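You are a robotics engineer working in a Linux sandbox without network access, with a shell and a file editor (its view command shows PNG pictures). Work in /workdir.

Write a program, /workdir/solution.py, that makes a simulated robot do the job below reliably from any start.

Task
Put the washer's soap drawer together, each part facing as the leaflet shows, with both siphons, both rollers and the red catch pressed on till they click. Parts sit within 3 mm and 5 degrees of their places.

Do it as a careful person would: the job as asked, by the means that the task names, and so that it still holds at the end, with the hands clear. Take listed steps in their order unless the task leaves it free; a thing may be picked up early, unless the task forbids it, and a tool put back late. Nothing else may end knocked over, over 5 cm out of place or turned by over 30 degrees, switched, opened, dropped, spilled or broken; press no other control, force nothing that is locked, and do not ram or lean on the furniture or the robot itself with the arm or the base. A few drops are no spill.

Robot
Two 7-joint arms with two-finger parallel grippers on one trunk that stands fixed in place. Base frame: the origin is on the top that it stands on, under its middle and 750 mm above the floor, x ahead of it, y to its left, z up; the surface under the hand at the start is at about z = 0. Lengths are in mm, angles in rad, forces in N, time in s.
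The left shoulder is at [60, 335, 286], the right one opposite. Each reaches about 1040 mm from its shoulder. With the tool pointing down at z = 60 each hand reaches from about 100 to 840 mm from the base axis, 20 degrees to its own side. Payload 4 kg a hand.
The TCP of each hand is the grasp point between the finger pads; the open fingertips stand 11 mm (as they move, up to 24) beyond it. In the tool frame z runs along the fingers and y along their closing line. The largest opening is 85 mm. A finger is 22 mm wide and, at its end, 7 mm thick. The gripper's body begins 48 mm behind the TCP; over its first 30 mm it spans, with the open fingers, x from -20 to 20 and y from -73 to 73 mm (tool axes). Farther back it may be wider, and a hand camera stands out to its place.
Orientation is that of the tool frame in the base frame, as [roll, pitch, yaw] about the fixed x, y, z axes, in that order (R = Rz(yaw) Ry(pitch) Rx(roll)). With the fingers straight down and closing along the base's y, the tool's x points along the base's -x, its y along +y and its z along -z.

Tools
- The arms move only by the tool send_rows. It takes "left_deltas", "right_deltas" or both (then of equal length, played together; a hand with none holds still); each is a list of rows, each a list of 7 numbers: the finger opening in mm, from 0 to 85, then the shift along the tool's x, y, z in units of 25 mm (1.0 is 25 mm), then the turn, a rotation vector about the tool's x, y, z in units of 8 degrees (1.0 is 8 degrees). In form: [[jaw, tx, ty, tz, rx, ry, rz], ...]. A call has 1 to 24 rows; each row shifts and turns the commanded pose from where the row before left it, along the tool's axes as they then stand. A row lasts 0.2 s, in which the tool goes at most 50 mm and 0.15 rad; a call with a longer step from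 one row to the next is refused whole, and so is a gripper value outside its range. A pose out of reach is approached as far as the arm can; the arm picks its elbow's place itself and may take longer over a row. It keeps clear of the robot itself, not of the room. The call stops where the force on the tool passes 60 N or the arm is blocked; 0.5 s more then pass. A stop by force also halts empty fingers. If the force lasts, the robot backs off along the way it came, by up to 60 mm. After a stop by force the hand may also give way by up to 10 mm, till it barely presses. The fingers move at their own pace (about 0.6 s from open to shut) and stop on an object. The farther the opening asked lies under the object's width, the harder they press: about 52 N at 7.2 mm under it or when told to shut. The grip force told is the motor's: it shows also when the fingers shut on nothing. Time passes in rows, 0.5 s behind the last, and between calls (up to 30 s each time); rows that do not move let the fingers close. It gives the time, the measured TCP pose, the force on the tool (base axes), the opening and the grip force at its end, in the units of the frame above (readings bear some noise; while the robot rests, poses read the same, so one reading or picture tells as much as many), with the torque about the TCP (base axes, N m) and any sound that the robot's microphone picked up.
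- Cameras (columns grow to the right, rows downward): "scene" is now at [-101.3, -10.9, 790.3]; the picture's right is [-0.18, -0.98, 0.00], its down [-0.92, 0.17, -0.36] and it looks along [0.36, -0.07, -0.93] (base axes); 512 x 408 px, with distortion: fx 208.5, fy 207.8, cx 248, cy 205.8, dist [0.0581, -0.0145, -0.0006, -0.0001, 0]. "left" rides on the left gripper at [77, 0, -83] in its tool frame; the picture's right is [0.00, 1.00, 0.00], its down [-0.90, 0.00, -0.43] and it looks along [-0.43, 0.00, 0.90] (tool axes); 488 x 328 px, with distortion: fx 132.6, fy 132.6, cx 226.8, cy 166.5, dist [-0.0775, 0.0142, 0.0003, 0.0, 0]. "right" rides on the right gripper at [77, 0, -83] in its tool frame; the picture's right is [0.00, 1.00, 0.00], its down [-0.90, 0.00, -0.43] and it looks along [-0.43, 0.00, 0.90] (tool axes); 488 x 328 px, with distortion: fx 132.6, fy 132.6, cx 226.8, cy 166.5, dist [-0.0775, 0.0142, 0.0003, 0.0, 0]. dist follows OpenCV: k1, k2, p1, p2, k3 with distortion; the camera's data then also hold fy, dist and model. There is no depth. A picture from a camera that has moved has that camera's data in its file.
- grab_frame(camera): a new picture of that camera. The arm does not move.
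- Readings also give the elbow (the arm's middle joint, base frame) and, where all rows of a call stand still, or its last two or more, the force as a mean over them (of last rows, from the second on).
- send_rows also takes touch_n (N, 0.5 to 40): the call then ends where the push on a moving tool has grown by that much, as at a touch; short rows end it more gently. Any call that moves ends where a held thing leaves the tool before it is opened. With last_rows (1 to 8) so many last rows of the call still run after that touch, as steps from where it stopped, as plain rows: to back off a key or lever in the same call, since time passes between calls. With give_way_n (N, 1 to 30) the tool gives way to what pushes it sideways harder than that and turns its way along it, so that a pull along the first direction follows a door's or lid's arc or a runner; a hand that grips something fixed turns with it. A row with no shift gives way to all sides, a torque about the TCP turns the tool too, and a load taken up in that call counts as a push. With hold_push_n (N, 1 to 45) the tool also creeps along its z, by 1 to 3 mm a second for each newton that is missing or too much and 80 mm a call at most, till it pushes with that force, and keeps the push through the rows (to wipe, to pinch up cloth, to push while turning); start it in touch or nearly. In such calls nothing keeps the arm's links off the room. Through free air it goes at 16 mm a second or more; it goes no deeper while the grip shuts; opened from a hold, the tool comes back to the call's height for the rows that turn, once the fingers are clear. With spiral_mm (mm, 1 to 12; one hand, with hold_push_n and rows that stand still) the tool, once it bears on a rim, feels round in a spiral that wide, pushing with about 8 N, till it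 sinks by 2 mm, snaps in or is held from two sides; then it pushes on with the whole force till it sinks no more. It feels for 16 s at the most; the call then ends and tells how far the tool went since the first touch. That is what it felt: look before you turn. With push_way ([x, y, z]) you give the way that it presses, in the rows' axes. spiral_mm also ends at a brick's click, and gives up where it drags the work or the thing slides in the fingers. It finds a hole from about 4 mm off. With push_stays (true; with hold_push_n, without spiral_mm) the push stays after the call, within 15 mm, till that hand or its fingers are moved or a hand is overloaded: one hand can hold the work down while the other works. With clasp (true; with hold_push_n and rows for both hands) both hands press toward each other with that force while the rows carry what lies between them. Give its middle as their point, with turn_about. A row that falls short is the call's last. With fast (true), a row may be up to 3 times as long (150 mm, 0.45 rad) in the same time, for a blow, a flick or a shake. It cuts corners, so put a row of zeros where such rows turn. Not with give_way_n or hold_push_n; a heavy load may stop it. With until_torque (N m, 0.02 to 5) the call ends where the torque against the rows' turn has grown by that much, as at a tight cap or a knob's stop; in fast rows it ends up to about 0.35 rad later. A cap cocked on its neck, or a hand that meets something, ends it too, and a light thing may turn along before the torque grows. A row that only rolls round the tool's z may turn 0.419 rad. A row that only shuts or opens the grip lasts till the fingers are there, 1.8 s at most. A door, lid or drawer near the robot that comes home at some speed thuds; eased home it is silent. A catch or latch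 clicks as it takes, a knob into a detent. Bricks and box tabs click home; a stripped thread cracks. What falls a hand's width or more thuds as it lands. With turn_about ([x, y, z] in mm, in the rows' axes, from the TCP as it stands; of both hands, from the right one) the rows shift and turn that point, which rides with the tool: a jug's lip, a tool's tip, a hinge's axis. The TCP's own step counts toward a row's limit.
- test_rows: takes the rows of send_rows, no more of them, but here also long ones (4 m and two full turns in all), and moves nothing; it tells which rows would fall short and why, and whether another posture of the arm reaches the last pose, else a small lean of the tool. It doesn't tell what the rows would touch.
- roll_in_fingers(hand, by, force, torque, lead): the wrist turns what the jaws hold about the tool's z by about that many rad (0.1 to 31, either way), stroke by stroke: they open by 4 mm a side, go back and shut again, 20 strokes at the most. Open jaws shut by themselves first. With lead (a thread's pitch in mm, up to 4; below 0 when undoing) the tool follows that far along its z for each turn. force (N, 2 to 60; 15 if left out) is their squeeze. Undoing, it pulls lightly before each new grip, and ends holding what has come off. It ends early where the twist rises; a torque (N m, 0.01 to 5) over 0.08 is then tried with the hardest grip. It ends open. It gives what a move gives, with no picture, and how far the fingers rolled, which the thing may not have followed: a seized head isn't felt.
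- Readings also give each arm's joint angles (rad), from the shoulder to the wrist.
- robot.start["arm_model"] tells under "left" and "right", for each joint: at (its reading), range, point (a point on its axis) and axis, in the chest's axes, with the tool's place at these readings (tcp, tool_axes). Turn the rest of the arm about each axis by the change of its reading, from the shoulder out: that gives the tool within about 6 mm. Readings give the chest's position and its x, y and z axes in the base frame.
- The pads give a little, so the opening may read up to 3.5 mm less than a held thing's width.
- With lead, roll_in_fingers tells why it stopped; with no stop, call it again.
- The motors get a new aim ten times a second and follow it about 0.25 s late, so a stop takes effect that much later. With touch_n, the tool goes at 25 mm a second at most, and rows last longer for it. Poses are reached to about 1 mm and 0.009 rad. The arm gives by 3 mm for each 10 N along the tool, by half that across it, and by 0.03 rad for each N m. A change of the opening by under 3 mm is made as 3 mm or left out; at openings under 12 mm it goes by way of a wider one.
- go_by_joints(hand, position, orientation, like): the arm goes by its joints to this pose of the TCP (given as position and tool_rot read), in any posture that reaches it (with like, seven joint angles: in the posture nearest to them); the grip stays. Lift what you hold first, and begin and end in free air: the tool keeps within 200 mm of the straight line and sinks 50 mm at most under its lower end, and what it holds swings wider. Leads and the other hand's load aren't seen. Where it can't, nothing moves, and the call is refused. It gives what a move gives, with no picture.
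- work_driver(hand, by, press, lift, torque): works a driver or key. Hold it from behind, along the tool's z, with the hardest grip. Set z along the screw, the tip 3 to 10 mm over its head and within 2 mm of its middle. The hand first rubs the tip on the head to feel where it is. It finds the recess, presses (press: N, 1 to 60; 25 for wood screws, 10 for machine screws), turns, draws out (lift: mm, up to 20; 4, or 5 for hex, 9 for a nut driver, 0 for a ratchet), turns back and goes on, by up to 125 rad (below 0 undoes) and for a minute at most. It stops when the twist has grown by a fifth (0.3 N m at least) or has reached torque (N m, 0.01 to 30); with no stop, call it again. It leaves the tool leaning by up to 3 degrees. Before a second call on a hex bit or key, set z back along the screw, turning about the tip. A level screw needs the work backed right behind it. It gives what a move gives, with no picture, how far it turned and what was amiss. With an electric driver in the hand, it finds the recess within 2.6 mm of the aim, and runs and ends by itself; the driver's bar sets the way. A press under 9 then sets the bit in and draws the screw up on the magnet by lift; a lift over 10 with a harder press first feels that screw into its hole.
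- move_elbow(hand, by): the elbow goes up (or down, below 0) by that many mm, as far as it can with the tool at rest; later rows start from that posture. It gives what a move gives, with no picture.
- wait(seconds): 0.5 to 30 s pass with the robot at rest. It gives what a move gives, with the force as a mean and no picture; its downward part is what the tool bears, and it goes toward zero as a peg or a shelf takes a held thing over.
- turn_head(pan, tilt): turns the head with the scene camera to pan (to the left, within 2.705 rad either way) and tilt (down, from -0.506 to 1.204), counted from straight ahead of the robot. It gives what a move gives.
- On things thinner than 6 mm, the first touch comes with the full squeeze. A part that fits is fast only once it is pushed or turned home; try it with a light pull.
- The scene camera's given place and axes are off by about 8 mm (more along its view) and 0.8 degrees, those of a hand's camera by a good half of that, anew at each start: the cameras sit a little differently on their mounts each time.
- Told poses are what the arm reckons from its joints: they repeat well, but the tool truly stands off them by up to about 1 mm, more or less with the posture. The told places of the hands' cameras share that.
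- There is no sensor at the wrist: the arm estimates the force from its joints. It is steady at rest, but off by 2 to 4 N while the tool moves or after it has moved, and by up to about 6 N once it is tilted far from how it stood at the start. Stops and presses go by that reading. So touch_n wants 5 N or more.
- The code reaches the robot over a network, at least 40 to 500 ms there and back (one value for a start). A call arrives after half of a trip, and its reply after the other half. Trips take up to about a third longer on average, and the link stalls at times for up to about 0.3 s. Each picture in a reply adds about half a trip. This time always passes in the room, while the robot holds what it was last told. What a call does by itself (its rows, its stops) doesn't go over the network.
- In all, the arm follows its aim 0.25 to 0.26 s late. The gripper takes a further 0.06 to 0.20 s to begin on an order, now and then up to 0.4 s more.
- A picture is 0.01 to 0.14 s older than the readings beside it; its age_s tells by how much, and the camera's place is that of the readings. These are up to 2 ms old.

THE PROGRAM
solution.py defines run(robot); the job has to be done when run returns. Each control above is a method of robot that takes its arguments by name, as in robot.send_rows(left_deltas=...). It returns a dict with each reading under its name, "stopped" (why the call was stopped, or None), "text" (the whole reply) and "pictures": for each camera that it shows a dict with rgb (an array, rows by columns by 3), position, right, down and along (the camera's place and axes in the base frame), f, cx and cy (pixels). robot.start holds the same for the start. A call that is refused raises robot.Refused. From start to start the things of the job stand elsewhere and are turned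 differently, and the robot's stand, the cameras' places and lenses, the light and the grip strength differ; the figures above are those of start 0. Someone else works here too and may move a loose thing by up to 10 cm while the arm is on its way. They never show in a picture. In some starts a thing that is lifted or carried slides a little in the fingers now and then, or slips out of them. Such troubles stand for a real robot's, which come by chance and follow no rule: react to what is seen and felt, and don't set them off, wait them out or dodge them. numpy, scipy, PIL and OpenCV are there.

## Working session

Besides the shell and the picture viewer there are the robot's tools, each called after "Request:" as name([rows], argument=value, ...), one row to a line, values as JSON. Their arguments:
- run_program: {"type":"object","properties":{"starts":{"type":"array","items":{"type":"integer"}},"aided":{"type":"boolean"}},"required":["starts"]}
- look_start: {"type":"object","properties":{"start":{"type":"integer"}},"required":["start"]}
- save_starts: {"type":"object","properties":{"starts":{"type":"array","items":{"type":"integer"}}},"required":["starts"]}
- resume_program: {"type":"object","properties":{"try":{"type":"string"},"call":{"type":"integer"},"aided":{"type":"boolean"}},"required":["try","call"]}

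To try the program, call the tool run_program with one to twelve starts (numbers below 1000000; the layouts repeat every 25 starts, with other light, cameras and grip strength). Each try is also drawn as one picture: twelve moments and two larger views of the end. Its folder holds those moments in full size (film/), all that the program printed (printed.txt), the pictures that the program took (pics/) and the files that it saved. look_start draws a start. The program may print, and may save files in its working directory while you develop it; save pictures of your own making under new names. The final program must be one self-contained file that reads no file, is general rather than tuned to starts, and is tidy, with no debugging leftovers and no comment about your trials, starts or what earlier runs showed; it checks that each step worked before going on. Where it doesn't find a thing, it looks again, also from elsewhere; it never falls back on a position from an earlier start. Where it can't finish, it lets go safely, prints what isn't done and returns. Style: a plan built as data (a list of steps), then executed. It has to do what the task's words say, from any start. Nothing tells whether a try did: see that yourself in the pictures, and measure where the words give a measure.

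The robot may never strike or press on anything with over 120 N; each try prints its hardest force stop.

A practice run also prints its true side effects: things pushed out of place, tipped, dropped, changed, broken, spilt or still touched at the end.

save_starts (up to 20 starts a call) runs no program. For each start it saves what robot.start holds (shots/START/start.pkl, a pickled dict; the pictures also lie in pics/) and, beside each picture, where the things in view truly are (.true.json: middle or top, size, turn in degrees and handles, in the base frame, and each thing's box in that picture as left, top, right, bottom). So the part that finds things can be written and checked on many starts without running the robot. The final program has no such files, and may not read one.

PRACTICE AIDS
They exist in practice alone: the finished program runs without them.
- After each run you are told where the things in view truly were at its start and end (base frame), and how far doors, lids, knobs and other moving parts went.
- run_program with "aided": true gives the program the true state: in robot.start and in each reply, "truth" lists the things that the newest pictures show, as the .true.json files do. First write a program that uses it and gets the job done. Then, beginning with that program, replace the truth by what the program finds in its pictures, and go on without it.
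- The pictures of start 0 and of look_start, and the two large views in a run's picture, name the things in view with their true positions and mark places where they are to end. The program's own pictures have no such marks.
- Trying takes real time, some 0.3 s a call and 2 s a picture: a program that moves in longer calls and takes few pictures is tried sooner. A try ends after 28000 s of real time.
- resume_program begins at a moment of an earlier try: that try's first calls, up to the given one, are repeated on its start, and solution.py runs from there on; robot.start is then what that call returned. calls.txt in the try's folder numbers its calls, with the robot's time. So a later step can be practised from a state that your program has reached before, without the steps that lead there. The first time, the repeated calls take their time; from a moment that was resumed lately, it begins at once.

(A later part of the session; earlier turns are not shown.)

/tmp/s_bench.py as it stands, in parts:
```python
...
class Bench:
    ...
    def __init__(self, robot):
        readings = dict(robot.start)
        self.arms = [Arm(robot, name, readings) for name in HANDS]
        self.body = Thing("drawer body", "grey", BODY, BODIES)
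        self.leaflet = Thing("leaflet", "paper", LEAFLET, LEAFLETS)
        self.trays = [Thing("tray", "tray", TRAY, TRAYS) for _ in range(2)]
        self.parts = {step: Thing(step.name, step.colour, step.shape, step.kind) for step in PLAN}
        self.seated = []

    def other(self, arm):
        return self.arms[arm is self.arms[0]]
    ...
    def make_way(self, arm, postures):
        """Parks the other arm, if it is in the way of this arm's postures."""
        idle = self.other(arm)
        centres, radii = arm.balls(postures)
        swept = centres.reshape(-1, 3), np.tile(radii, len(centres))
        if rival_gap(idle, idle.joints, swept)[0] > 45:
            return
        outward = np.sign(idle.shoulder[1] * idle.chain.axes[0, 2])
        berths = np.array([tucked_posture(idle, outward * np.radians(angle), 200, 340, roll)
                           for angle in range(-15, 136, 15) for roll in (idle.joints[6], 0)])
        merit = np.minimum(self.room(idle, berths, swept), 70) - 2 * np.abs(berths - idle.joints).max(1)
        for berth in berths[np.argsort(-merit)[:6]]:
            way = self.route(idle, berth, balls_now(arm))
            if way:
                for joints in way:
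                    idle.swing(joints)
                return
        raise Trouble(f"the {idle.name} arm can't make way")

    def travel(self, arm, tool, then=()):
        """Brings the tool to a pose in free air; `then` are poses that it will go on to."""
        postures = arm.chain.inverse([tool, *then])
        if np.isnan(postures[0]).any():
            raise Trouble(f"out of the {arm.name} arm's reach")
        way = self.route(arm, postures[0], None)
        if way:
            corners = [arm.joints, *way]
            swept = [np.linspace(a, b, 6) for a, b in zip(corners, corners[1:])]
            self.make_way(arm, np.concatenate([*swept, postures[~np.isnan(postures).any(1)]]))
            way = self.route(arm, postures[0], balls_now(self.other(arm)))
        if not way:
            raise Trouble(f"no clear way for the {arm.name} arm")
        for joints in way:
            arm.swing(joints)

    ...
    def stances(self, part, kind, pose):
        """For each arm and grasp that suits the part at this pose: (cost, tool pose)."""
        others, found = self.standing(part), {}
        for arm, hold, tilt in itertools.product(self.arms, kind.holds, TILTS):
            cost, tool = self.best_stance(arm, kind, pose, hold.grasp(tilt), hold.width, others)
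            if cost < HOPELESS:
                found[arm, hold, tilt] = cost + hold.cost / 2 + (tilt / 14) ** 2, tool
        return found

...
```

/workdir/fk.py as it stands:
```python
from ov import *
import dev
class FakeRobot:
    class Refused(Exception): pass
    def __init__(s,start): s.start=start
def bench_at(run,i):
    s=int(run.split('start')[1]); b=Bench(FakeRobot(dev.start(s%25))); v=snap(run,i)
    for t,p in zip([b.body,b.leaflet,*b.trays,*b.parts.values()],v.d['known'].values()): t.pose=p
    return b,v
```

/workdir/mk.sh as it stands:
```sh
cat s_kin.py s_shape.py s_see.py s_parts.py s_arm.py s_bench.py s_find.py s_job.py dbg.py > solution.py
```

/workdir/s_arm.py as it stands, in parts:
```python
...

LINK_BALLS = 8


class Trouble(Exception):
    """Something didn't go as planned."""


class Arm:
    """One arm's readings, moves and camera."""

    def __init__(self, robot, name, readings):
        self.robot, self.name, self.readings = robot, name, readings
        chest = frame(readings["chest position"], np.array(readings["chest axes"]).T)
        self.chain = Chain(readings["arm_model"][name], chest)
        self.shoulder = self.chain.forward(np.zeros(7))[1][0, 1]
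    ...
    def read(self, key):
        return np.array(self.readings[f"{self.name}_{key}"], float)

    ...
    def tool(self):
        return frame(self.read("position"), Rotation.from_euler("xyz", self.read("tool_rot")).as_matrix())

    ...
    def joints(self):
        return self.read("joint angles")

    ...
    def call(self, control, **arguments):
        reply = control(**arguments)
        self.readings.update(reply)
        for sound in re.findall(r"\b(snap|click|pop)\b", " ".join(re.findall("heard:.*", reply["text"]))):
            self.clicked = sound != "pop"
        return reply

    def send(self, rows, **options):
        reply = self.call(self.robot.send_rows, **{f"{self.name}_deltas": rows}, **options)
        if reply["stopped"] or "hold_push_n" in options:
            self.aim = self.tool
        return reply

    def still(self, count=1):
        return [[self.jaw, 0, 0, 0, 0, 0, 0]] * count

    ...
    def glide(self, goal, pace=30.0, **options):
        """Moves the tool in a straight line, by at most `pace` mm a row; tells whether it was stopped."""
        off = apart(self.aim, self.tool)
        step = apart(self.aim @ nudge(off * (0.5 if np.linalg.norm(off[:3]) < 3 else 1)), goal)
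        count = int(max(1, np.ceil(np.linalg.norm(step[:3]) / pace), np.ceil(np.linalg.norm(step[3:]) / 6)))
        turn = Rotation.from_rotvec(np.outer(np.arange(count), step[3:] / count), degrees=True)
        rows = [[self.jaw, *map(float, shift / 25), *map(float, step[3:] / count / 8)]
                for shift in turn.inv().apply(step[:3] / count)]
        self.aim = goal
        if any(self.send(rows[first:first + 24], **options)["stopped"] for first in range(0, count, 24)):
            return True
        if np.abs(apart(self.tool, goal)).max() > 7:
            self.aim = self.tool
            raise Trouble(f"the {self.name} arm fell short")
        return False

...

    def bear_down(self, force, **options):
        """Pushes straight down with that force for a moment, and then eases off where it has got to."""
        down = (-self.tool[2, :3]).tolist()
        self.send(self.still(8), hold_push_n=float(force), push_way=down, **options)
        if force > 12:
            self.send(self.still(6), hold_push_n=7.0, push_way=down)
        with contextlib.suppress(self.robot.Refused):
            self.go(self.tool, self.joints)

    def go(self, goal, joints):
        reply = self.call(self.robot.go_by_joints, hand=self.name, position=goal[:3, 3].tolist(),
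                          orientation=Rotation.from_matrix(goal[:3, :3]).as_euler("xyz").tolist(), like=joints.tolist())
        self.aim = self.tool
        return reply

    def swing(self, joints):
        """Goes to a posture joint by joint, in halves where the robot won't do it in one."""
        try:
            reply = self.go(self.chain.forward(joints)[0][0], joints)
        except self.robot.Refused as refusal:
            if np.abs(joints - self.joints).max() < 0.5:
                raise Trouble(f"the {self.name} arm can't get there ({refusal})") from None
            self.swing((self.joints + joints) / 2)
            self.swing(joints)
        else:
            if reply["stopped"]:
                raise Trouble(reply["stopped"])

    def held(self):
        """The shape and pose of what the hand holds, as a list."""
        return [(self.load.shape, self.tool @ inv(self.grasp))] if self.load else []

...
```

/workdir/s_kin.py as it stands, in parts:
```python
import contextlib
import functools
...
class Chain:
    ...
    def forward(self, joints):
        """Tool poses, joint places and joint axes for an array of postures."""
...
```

View /workdir/start0/pics/000_scene.png

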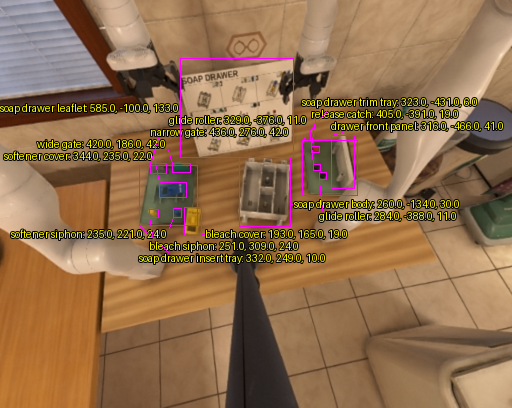

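```bash
cd /workdir && python sm.py 019 | cut -c1-230
```

```text
019_start10 ss:S(-3.6,1.6,-1.7)* bs:* sc: bc: wg: ng: lr:* rr:* rc:* fp:
     [123 c30] locate right roller ok v[4, 6, 8] sup 0.53 col 0.69 lin 0.10 shown 0.71 [ 366.5 -678.8 0. 126.3 0. ] err [173.3 126.3 -4. -0. -0. 0. ] tilt 0 <<<< 
     [493 c233] confirm right roller NO v[65, 66] sup 0.44 col -0.49 lin -0.07 shown 1.00 [ 368.4 -680.7 0. 126.3 0. ] err [175.6 127.8 -4. -0. -0. 0. ] tilt 0 <<<< 
     [493 c233] PRINT right roller: the right roller has moved 
019_start11 ss:* bs:* sc: bc: wg: ng: lr:* rr:* rc:* fp:
019_start12 ss:* bs:* sc: bc: wg: ng: lr:* rr:S(1.3,-1.7,0.0)* rc:* fp:
019_start14 
     [34 c7] locate drawer body ok v[2, 3, 4] sup 0.89 col -0.51 lin 0.37 shown 0.30 [ 270.2 -119.2 0. 148. 0. ] err [-8.1 -4.3 0. -0. -0. -0. ] tilt 0 <<<< x2
      ~~~~^^^^^^^ x2
      ~~~~~~^^^^^^^^^^^^^^^^^^^^ x2
      ~~~~~~~~~^^^^^^^^^^^^ x2
     [63 c13] PRINT bot) 
     [63 c15] PRINT TRUTH BAD ['softener siphon', 'bleach siphon', 'softener cover', 'bleach cover', 'wide gate', 'narrow gate', 'left roller', 'right roller', 'release catch', 'front panel'] 
019_start15 ss:* bs:* sc: bc: wg: ng: lr:S(-1.0,-0.5,-9.1)* rc:* fp:
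     [513 c224] REFUSED Refused('it found no way there; nothing moved') x6
     [519 c228] PRINT right roller: the left arm can't get there (it found no way there; nothing moved) x4
     [628 c286] PRINT not done: right roller 
     [628 c288] PRINT TRUTH BAD ['right roller'] 
019_start17 ss:* bs:* sc: bc: wg: ng: lr:* rr:* rc:* fp:
019_start19 bs:* sc: bc: wg: ng: lr:* rr:* rc:* fp:
     [163 c31] REFUSED Refused('it found no way there; nothing moved') x6
     [169 c35] PRINT softener siphon: the right arm can't get there (it found no way there; nothing moved) x4
     [627 c281] ~~MOVED drawer front panel [270.0, -415.0, 41.0] 0.0 0 -> [275.0, 111.0, 37.0] -180.0 0 [0.0, 74.0] 
     [657 c302] PRINT not done: softener siphon 
     [657 c304] PRINT TRUTH BAD ['softener siphon'] 
019_start2 ss:* bs:* sc: sc: sc: sc: bc: wg: ng: lr:* rr:S(1.7,1.3,-0.1)* rc:P* fp:
     [123 c30] locate bleach cover NO v[4, 6, 8] sup 0.68 col 0.12 lin 0.37 shown 0.81 [429.2 166.6 8.3 8.8 17.8] err [ 1.5 -1.9 0.3 -27.8 -1. 179.8] tilt 19 
     [307 c107] PRINT softener cover: the softener cover doesn't go in x4
     [372 c151] ~~MOVED softener cover [299.0, -249.0, 91.0] -168.0 6 -> [136.0, -146.0, 10.0] 180.0 0 [0.0, 20.0] 
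     [487 c219] l at [391.3 149.7 153.7] F [-1. -0.8 -0.3] w 0.0 g 36.8 ['stopped in row 2 (left hand): the held thing left the tool; the commanded pose is now the measured one'] 
     [488 c220] PRINT narrow gate: the narrow gate isn't in the fingers 
     [622 c289] confirm right roller ok v[78, 79, 80] sup 0.65 col 0.32 lin 0.38 shown 1.00 [ 256.5 -457.5 4. -107.6 0. ] err [-54.7 -46.4 0. -0. -0. -0. ] tilt 0 <<<< 
     [626 c292] PRINT right roller: the right roller isn't in the fingers 
     [810 c388] PRINT not done: softener cover 
     [810 c390] PRINT TRUTH BAD ['softener cover'] 
019_start21 ss:* bs:* sc: bc: wg: ng: lr:S(-0.7,-0.2,-9.3)* rr:* rc:* fp:
     [66 c18] locate tray NO v[7, 8, 9] sup 0.47 col 1.21 lin 0.77 shown 0.53 [ 377.3 -157.8 0. -102. 0. ] err [-4.6 1.4 0. 0. -0. 0. ] tilt 0 
     [105 c24] locate tray ok v[4, 6, 8] sup 0.55 col 1.26 lin 0.77 shown 0.38 [ 379.3 -157.9 0. -101.7 0. ] err [-4.9 3.3 0. 0. -0. 0.3] tilt 0 <<<< 
     [105 c24] locate right roller NO v[4, 6, 8] sup 0.47 col 0.61 lin 0.16 shown 0.80 [454.3 164.6 0. 177.4 0. ] err [-280.7 14.3 -4. -0. -0. -0. ] tilt 0 <<<< 
     [445 c217] confirm tray ok v[62, 63, 64] sup 0.68 col 1.50 lin 0.89 shown 0.68 [ 380.1 -162.2 0. -101.6 0. ] err [-0.9 5. 0. -0. 0. 0.4] tilt 0 <<<< 
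019_start22 ss:* bs:* sc: bc: wg: ng: lr:S(0.6,-1.7,0.0)* rr:* rc:* fp:
     [402 c175] confirm narrow gate NO v[51, 52] sup 0.47 col 0.99 lin 0.30 shown 1.00 [402.3 307.9 4. 100.3 0. ] err [-2.2 -1.3 -0.5 0. 0. -0.7] tilt 0 
     [402 c175] PRINT narrow gate: the narrow gate has moved 
     [539 c245] confirm right roller NO v[70, 71, 72] sup 0.61 col 0.17 lin 0.33 shown 1.00 [ 256.2 -358.4 4. -31.3 0. ] err [-20.8 -53.6 0. 0. -0. -0. ] tilt 0 <<<< 
     [539 c245] PRINT right roller: the right roller has moved 
019_start7 ss:* bs:* sc: bc: wg: ng: lr:* rr:* rc:* fp:
     [557 c287] r at [ 313.3 -557.6 183.7] F [ 0.1 -1.1 -1.5] w 0.0 g 30.6 ['stopped in row 3 (right hand): the held thing left the tool; the commanded pose is now the measured one'] 
     [558 c288] PRINT front panel: the front panel isn't in the fingers 
019_start9 ss:S(-0.6,-0.9,-25.3)* bs:S(-0.1,-2.9,-26.9)* sc: bc: wg: ng: lr:* rr:* rc:* fp:
     [41 c17] locate tray ok v[7, 8, 9] sup 0.50 col 1.07 lin 0.61 shown 0.73 [339.7 145.6 0. 86.8 0. ] err [ 5.6 -1.8 0. -0. -0. 1.8] tilt 0 <<<< 
     [345 c153] l at [438.5 94.2 127.8] F [ 0.7 0.2 -1.1] w 0.0 g 38.9 ['stopped in row 1 (left hand): the held thing left the tool; the commanded pose is now the measured one'] 
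     [346 c154] PRINT wide gate: the wide gate isn't in the fingers 
```

```bash
cd /workdir && grep -l "isn't in the fingers" runs/*/log.txt; for f in $(grep -l "isn't in the fingers" runs/01[3-9]*/log.txt); do echo == $f; grep -B6 -m1 "isn't in the fingers" $f | cut -c1-260; done
```

```text
runs/019_start2/log.txt
runs/019_start7/log.txt
runs/019_start9/log.txt
== runs/019_start2/log.txt
[481 c215] confirm narrow gate ok v[58, 59, 60] sup 0.80 col 0.42 lin 0.39 shown 1.00 [391.1 150.1   4.   97.3   0. ] err [-0.9  1.2 -0.5  0.   0.  -0.7] tilt 0
[484 c216]    l {'touch_n': 8} at [391.2 149.8  86.9] F [-0.1  0.   1.6] w 12.8 g 0.1 
[485 c217]    l  at [391.1 149.8  87.1] F [-0.3 -0.1  1.7] w 3.8 g 42.3 
[486 c218]    l  at [391.5 149.3 107.2] F [-1.7  0.   0.8] w 0.0 g 29.5 
[487 c219]    l  at [391.3 149.7 153.7] F [-1.  -0.8 -0.3] w 0.0 g 36.8 ['stopped in row 2 (left hand): the held thing left the tool; the commanded pose is now the measured one']
[488 c220]    l  at [391.4 149.5 154.1] F [-0.8 -0.7  0.1] w 12.8 g 0.0 
[488 c220] PRINT narrow gate: the narrow gate isn't in the fingers
== runs/019_start7/log.txt
[551 c283] confirm front panel ok v[79, 80, 81] sup 0.95 col 1.07 lin 0.65 shown 0.87 [ 321.  -539.4    4.   -21.1    0. ] err [-0.1  0.8  0.   0.   0.  -0.1] tilt 0
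[553 c284]    r {'touch_n': 8} at [ 313.6 -558.    78.1] F [ 0.5 -0.7  0. ] w 26.8 g 0.0 
[555 c285]    r  at [ 313.7 -558.2   78.2] F [ 0.4 -1.1 -0.1] w 18.0 g 38.1 
[556 c286]    r  at [ 313.4 -558.3   98.4] F [ 0.4 -1.1 -2.1] w 18.0 g 37.6 
[557 c287]    r  at [ 313.3 -557.6  183.7] F [ 0.1 -1.1 -1.5] w 0.0 g 30.6 ['stopped in row 3 (right hand): the held thing left the tool; the commanded pose is now the measured one']
[558 c288]    r  at [ 313.5 -557.7  183.5] F [ 0.6  0.1 -0.9] w 26.8 g 0.1 
[558 c288] PRINT front panel: the front panel isn't in the fingers
== runs/019_start9/log.txt
[340 c149] confirm wide gate ok v[44, 45, 46] sup 0.54 col 0.85 lin 0.50 shown 0.99 [438.9  94.3   4.  -95.    0. ] err [ 1.5  3.  -0.5  0.   0.   0. ] tilt 0
[342 c150]    l {'touch_n': 8} at [438.4  94.5  86.7] F [-0.3  0.3  1.9] w 12.7 g 0.1 
[343 c151]    l  at [438.1  94.5  86.7] F [-0.8  0.5  2. ] w 4.0 g 44.4 
[344 c152]    l  at [438.6  94.6 106.8] F [-0.3 -0.1 -1. ] w 4.8 g 0.1 
[345 c153]    l  at [438.5  94.2 127.8] F [ 0.7  0.2 -1.1] w 0.0 g 38.9 ['stopped in row 1 (left hand): the held thing left the tool; the commanded pose is now the measured one']
[346 c154]    l  at [438.7  94.  127.7] F [ 0.8  0.2 -0.9] w 12.7 g 0.0 
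[346 c154] PRINT wide gate: the wide gate isn't in the fingers
```

```bash
cd /workdir && grep -B4 -A7 -m1 REFUSED runs/019_start15/log.txt | cut -c1-200; echo; grep -B4 -A7 -m1 REFUSED runs/019_start19/log.txt | cut -c1-200; grep -h "locate leaflet" runs/019*/log.txt runs/018*/log.txt | cut -c1-200
```

```text
[503 c222] >> check_seat left roller
[503 c222] confirm drawer body ok v[63, 64] sup 0.94 col 0.99 lin 0.72 shown 0.41 [ 269.2 -101.6    0.   -88.4    0. ] err [-1.6  0.2  0.   0.  -0.  -0.4] tilt 0
[503 c222] >> take right roller
[513 c223]    rJ  at [ 113.4 -522.5  340.3] F [ 1.9 -1.9  0.3] w 33.3 g 0.0 
[513 c224]   REFUSED Refused('it found no way there; nothing moved')
[516 c225]    lJ  at [376.8 -53.2 309.4] F [-0.5 -0.7  0.8] w 12.9 g 0.1 
[516 c226]   REFUSED Refused('it found no way there; nothing moved')
[519 c227]    lJ  at [ 312.7 -247.3  237.9] F [-0.7 -0.3 -0.5] w 12.9 g 0.1 
[519 c228]   REFUSED Refused('it found no way there; nothing moved')
[519 c228] PRINT right roller: the left arm can't get there (it found no way there; nothing moved)
[519 c228] >> take right roller
[519 c229]   REFUSED Refused('it found no way there; nothing moved')

[126 c29] locate left roller ok v[4, 6, 8] sup 0.98 col 1.27 lin 0.58 shown 0.78 [ 264.9 -324.3    4.   175.4    0. ] err [-0.7 -0.1  0.   0.  -0.   0. ] tilt 0
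[126 c29] locate right roller ok v[4, 6, 8] sup 0.94 col 1.06 lin 0.48 shown 0.65 [ 237.6 -513.4    0.   118.6    0. ] err [ 0.7 -0.2  0.  -0.   0.  -0. ] tilt 0
[126 c29] >> take softener siphon
[163 c30]    lJ  at [254.  380.3 340.2] F [ 2.2  0.  -0.5] w 85.2 g 0.1 
[163 c31]   REFUSED Refused('it found no way there; nothing moved')
[167 c32]    rJ  at [ 412.8 -106.8  201.4] F [-0.7 -1.6  1. ] w 85.2 g 0.1 
[167 c33]   REFUSED Refused('it found no way there; nothing moved')
[169 c34]    rJ  at [339.4  91.5 176.1] F [-0.2  1.   0.1] w 85.2 g 0.0 
[169 c35]   REFUSED Refused('it found no way there; nothing moved')
[169 c35] PRINT softener siphon: the right arm can't get there (it found no way there; nothing moved)
[169 c35] >> take softener siphon
[169 c36]   REFUSED Refused('it found no way there; nothing moved')
[0 c0] locate leaflet ok v[0, 1] sup 0.63 col 1.00 lin 0.65 shown 0.67 [ 492.7 -102.9    0.   -90.1   36. ] err [ 2.9  3.4  2.5 -0.   0.  -0.1] tilt 0
[57 c18] locate leaflet ok v[7, 8, 9] sup 0.73 col 0.95 lin 0.92 shown 0.33 [491.9 -98.    0.  -89.9  36. ] err [-2.   2.8  2.  -0.  -0.   0.1] tilt 0
[0 c0] locate leaflet ok v[0, 1] sup 0.86 col 1.04 lin 0.81 shown 0.64 [533.7 -88.1   0.  -91.1  36. ] err [ 0.8 -2.3 -1.7  0.   0.1 -0.1] tilt 0
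[58 c19] locate leaflet ok v[7, 8, 9] sup 0.80 col 1.06 lin 0.96 shown 0.30 [540.9 -90.5   0.  -90.8  36. ] err [ 3.1  3.6  2.6  0.  -0.1  0.2] tilt 0
[0 c0] locate leaflet ok v[0, 1] sup 0.67 col 0.66 lin 0.71 shown 0.74 [443.9 -61.2   0.  -90.   36. ] err [ 0.2  3.6  2.6 -0.  -0.   0. ] tilt 0
[54 c17] locate leaflet ok v[7, 8, 9] sup 0.77 col 0.95 lin 0.86 shown 0.34 [444.4 -63.9   0.  -89.5  36. ] err [ 2.9  4.   2.9  0.  -0.3  0.5] tilt 0
[0 c0] locate leaflet ok v[0, 1] sup 0.57 col 0.58 lin 0.26 shown 0.88 [ 328.1 -640.2    0.   -58.3   36. ] err [477.2 -86.9 -63.1  -0.  -18.6  31.7] tilt 0
[0 c0] locate leaflet ok v[0, 1] sup 0.55 col 0.82 lin 0.50 shown 0.90 [ 435.  -136.1    0.   -91.4   36. ] err [-9.3  2.7  1.9 -0.   0.2 -0.4] tilt 0
[45 c17] locate leaflet ok v[7, 8, 9] sup 0.61 col 0.91 lin 0.76 shown 0.34 [ 436.  -139.     0.   -90.8   36. ] err [-6.4  3.5  2.6  0.  -0.1  0.2] tilt 0
[0 c0] locate leaflet ok v[0, 1] sup 0.55 col 0.97 lin 0.82 shown 0.62 [483.7 -66.4   0.  -89.1  36. ] err [-1.6  0.1  0.1 -0.  -0.6  0.9] tilt 0
[57 c18] locate leaflet ok v[7, 8, 9] sup 0.79 col 1.07 lin 1.09 shown 0.31 [486.  -69.8   0.  -89.5  36. ] err [ 1.8  2.1  1.5  0.  -0.3  0.5] tilt 0
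[0 c0] locate leaflet ok v[0, 1] sup 0.65 col 0.39 lin 0.56 shown 0.85 [431.6 -24.9   0.  -87.2  36. ] err [-0.1  1.6  1.2  0.   0.1 -0.2] tilt 0
[56 c17] locate leaflet ok v[7, 8, 9] sup 0.67 col 0.96 lin 0.85 shown 0.36 [433.8 -20.4   0.  -87.1  36. ] err [-4.4  3.6  2.6  0.   0.1 -0.1] tilt 0
[0 c0] locate leaflet ok v[0, 1] sup 0.82 col -0.70 lin 0.61 shown 0.71 [ 481.1 -209.4    0.   -90.1   36. ] err [ 9.4 -6.  -4.4  0.   0.1 -0.1] tilt 0
[55 c18] locate leaflet ok v[7, 8, 9] sup 0.81 col 1.04 lin 0.91 shown 0.29 [ 492.1 -196.7    0.   -90.    36. ] err [-3.3  2.9  2.1  0.   0.  -0. ] tilt 0
[0 c0] locate leaflet ok v[0, 1] sup 0.81 col 1.08 lin 0.69 shown 0.51 [535.5 143.8   0.  -89.6  36. ] err [ 6.2 -2.4 -1.7  0.  -0.3  0.4] tilt 0
[66 c18] locate leaflet ok v[7, 8, 9] sup 0.81 col 1.12 lin 0.99 shown 0.31 [543.1 153.6   0.  -89.8  36. ] err [-3.6  3.7  2.7 -0.  -0.1  0.2] tilt 0
[0 c0] locate leaflet ok v[0, 1] sup 0.57 col 1.03 lin 0.71 shown 0.67 [482.4 -88.7   0.  -90.4  36. ] err [-5.3 -0.1 -0.1  0.   0.2 -0.4] tilt 0
[57 c18] locate leaflet ok v[7, 8, 9] sup 0.68 col 1.04 lin 0.92 shown 0.31 [485.  -95.8   0.  -89.8  36. ] err [ 1.8  2.   1.5 -0.  -0.1  0.2] tilt 0
[0 c0] locate leaflet ok v[0, 1] sup 0.55 col 0.99 lin 0.74 shown 0.72 [ 490.8 -144.7    0.   -90.7   36. ] err [-5.3  1.9  1.4  0.   0.4 -0.7] tilt 0
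[47 c18] locate leaflet ok v[7, 8, 9] sup 0.76 col 1.03 lin 0.97 shown 0.35 [ 492.6 -148.1    0.   -89.8   36. ] err [-1.9  3.3  2.4  0.  -0.1  0.2] tilt 0
[0 c0] locate leaflet ok v[0, 1] sup 0.50 col 0.42 lin 0.76 shown 0.49 [ 543.2 -150.6    0.   -90.8   36. ] err [ 0.6  3.8  2.8  0.   0.5 -0.8] tilt 0
[41 c17] locate leaflet ok v[7, 8, 9] sup 0.68 col 1.16 lin 0.97 shown 0.28 [ 542.8 -150.     0.   -89.9   36. ] err [ 0.   3.5  2.5  0.  -0.1  0.1] tilt 0
[0 c0] locate leaflet ok v[0, 1] sup 0.73 col 0.94 lin 0.84 shown 0.64 [ 486.6 -100.2    0.   -89.8   36. ] err [ 0.2 -1.5 -1.1 -0.  -0.1  0.2] tilt 0
[60 c18] locate leaflet ok v[7, 8, 9] sup 0.79 col 1.12 lin 1.01 shown 0.28 [ 491.  -101.4    0.   -89.9   36. ] err [ 1.4  2.   1.4 -0.  -0.1  0.1] tilt 0
[0 c0] locate leaflet ok v[0, 1] sup 0.67 col 0.90 lin 0.40 shown 0.83 [483.    4.7   0.  -45.3  36. ] err [-11.8   5.3   3.8   0.    0.2  -0.3] tilt 0
[60 c18] locate leaflet NO v[7, 8, 9] sup 0.19 col 5.66 lin -0.04 shown 0.42 [ 530.6  138.1    0.  -155.2   36. ] err [ -72.5  108.8   79.     0.    64.8 -110.2] tilt 0
[0 c0] locate leaflet ok v[0, 1] sup 0.80 col -0.71 lin 0.60 shown 0.71 [ 480.4 -209.3    0.   -90.1   36. ] err [ 9.3 -6.6 -4.8 -0.   0.1 -0.1] tilt 0
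[137 c35] locate leaflet NO v[14, 15, 16] sup 0.37 col 5.05 lin 0.23 shown 0.40 [ 350.8  128.7    0.  -128.3   36. ] err [-328.7 -111.4  -80.9    0.    22.5  -38.3] tilt 0
[0 c0] locate leaflet ok v[0, 1] sup 0.81 col 1.08 lin 0.69 shown 0.51 [535.5 143.9   0.  -89.6  36. ] err [ 6.1 -2.5 -1.8  0.  -0.2  0.4] tilt 0
[66 c18] locate leaflet ok v[7, 8, 9] sup 0.82 col 1.12 lin 1.00 shown 0.31 [543.1 153.5   0.  -89.8  36. ] err [-3.5  3.8  2.7  0.  -0.1  0.2] tilt 0
```

```bash
cd /workdir && mkdir -p bak4 && cp s_*.py dbg.py bak4/ && python - <<'E'
import re
def sub(f,a,b,n=1):
    s=open(f).read(); assert s.count(a)>=1,(f,a); open(f,'w').write(s.replace(a,b) if n==0 else s.replace(a,b,n))
# ---- arm
sub('s_arm.py','''class Trouble(Exception):
    """Something didn't go as planned."""
''','''class Trouble(Exception):
    """Something didn't go as planned."""


class Blocked(Trouble):
    """An arm can't get to where it should."""

    def __init__(self, arm, reason):
        super().__init__(f"the {arm.name} arm is blocked: {reason}")
        self.arm = arm
''')
sub('s_arm.py','''        reply = control(**arguments)
        self.readings.update(reply)
''','''        try:
            reply = control(**arguments)
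        except self.robot.Refused as refusal:
            raise Blocked(self, refusal) from None
        self.readings.update(reply)
''')
sub('s_arm.py','''            raise Trouble(f"the {self.name} arm fell short")''','''            raise Blocked(self, "it fell short")''')
s=open('s_arm.py').read()
a=s.index('    def bear_down'); b=s.index('    def held')
s=s[:a]+'''    def bear_down(self, force, **options):
        """Pushes straight down with that force for a moment, and then eases off where it has got to."""
        down = -self.tool[2, :3]
        self.send(self.still(8), hold_push_n=float(min(force, FIRMEST_HOLD)), push_way=down.tolist(), **options)
        if force > FIRMEST_HOLD and not self.clicked:
            self.send([[self.jaw, *(down * (force - FIRMEST_HOLD) / STIFFNESS / 25).tolist(), 0, 0, 0], *self.still(3)])
        if force > 12:
            self.send(self.still(6), hold_push_n=7.0, push_way=down.tolist())
        with contextlib.suppress(Blocked):
            self.go(self.tool, self.joints)

    def go(self, goal, joints):
        reply = self.call(self.robot.go_by_joints, hand=self.name, position=goal[:3, 3].tolist(),
                          orientation=Rotation.from_matrix(goal[:3, :3]).as_euler("xyz").tolist(), like=joints.tolist())
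        self.aim = self.tool
        return reply

    def swing(self, joints):
        """Goes to a posture joint by joint; where the robot won't, in halves, and the last bits in straight lines."""
        goal = self.chain.forward(joints)[0][0]
        try:
            stopped = self.go(goal, joints)["stopped"]
        except Blocked:
            if np.abs(joints - self.joints).max() > 0.5:
                self.swing((self.joints + joints) / 2)
                return self.swing(joints)
            stopped = self.glide(goal, touch_n=12)
        if stopped:
            raise Blocked(self, "it met something")

'''+s[b:]
s=s.replace("LINK_BALLS = 8\n","LINK_BALLS = 8\nFIRMEST_HOLD = 45       # N\nSTIFFNESS = 2.8         # N/mm\n")
open('s_arm.py','w').write(s)
# ---- bench
sub('s_bench.py','''raise Trouble(f"the {idle.name} arm can't make way")''','''raise Blocked(arm, "the other one can't make way")''')
sub('s_bench.py','''raise Trouble(f"out of the {arm.name} arm's reach")''','''raise Blocked(arm, "the place is out of reach")''')
sub('s_bench.py','''raise Trouble(f"no clear way for the {arm.name} arm")''','''raise Blocked(arm, "there is no clear way")''')
sub('s_bench.py','''        self.seated = []
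''','''        self.seated = []
        self.setbacks = collections.Counter()
''')
sub('s_bench.py','''cost + hold.cost / 2 + (tilt / 14) ** 2, tool''','''cost + hold.cost / 2 + (tilt / 14) ** 2 + 6 * self.setbacks[arm, part], tool''')
sub('s_kin.py','import contextlib','import collections\nimport contextlib')
E
grep -n "def swing" -A16 s_arm.py
```

```text
114:    def swing(self, joints):
115-        """Goes to a posture joint by joint; where the robot won't, in halves, and the last bits in straight lines."""
116-        goal = self.chain.forward(joints)[0][0]
117-        try:
118-            stopped = self.go(goal, joints)["stopped"]
119-        except Blocked:
120-            if np.abs(joints - self.joints).max() > 0.5:
121-                self.swing((self.joints + joints) / 2)
122-                return self.swing(joints)
123-            stopped = self.glide(goal, touch_n=12)
124-        if stopped:
125-            raise Blocked(self, "it met something")
126-
127-    def held(self):
128-        """The shape and pose of what the hand holds, as a list."""
129-        return [(self.load.shape, self.tool @ inv(self.grasp))] if self.load else []
130-
```

```bash
cd /workdir && cat g2.py; cat dev.py | head -30
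```

```text
from fk import *
import re,collections
R=collections.defaultdict(list); ST={s.name:s for s in PLAN}
for f in sorted(glob.glob('runs/019_*/log.txt')):
    run=f.split('/')[1]; log=open(f).read(); done=[]
    for m in re.finditer(r'check_seat (.*)\n.*confirm drawer body ok v\[(\d+), (\d+)\]',log):
        st=ST[m.group(1)]; b,v=bench_at(run,int(m.group(3))); vs=[snap(run,int(m.group(2))),v]; done.append(st); b.seated=list(done)
        confirm(b,b.body,vs); part=b.parts[st]; others=b.standing(part,*b.trays)
        def test(pose):
            p,s=fit(st.shape,pose,vs,np.array([3,3,3,4,4,4.]),WIDE[3:],others,pose@frame(st.shape.middle))
            mid=frame(st.shape.middle); e=apart(pose@mid,p@mid)
            c,l,sh=(x[0] for x in agreement(st.shape,p[None],maps_for(b,part,vs)))
            _,s0=fit(st.shape,pose,vs,np.array([.7,.7,.7,.5,.5,.5]),(1.5,1.5),others,pose@frame(st.shape.middle))
            return s,s0,np.linalg.norm(e[:2]),abs(e[2]),np.linalg.norm(e[3:5]),c/max(sh,.01),sh
        k=st.name.split()[-1]; seat=b.seat(st)
        R[k,'ok'].append(test(seat))
        R[k,'z8'].append(test(raised(seat,-8)))
        R[k,'y7'].append(test(seat@frame((0,7,0))))
        R[k,'t9'].append(test(seat@turned('x',9)))
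for k,r in sorted(R.items()):
    r=np.array(r); print(f'{k[0]:7s}',k[1],len(r),' '.join(f'{n} {a:.2f}/{m:.2f}/{z:.2f}' for n,a,m,z in zip(('s','s0','xy','z','tilt','col','sh'),r.min(0),np.median(r,0),r.max(0))))
import json,pickle,numpy as np
def truths(s):
    T=[];seen=set()
    for c in ('scene','left','right'):
        try: d=json.load(open(f'shots/{s}/pics/000_{c}.true.json'))
        except FileNotFoundError: continue
        for t in d['things']:
            k=(t['name'],tuple(t.get('centre',[])))
            if k in seen or 'yaw' not in t: continue
            seen.add(k); T.append(t)
    return T
def start(s): return pickle.load(open(f'shots/{s}/start.pkl','rb'))
```

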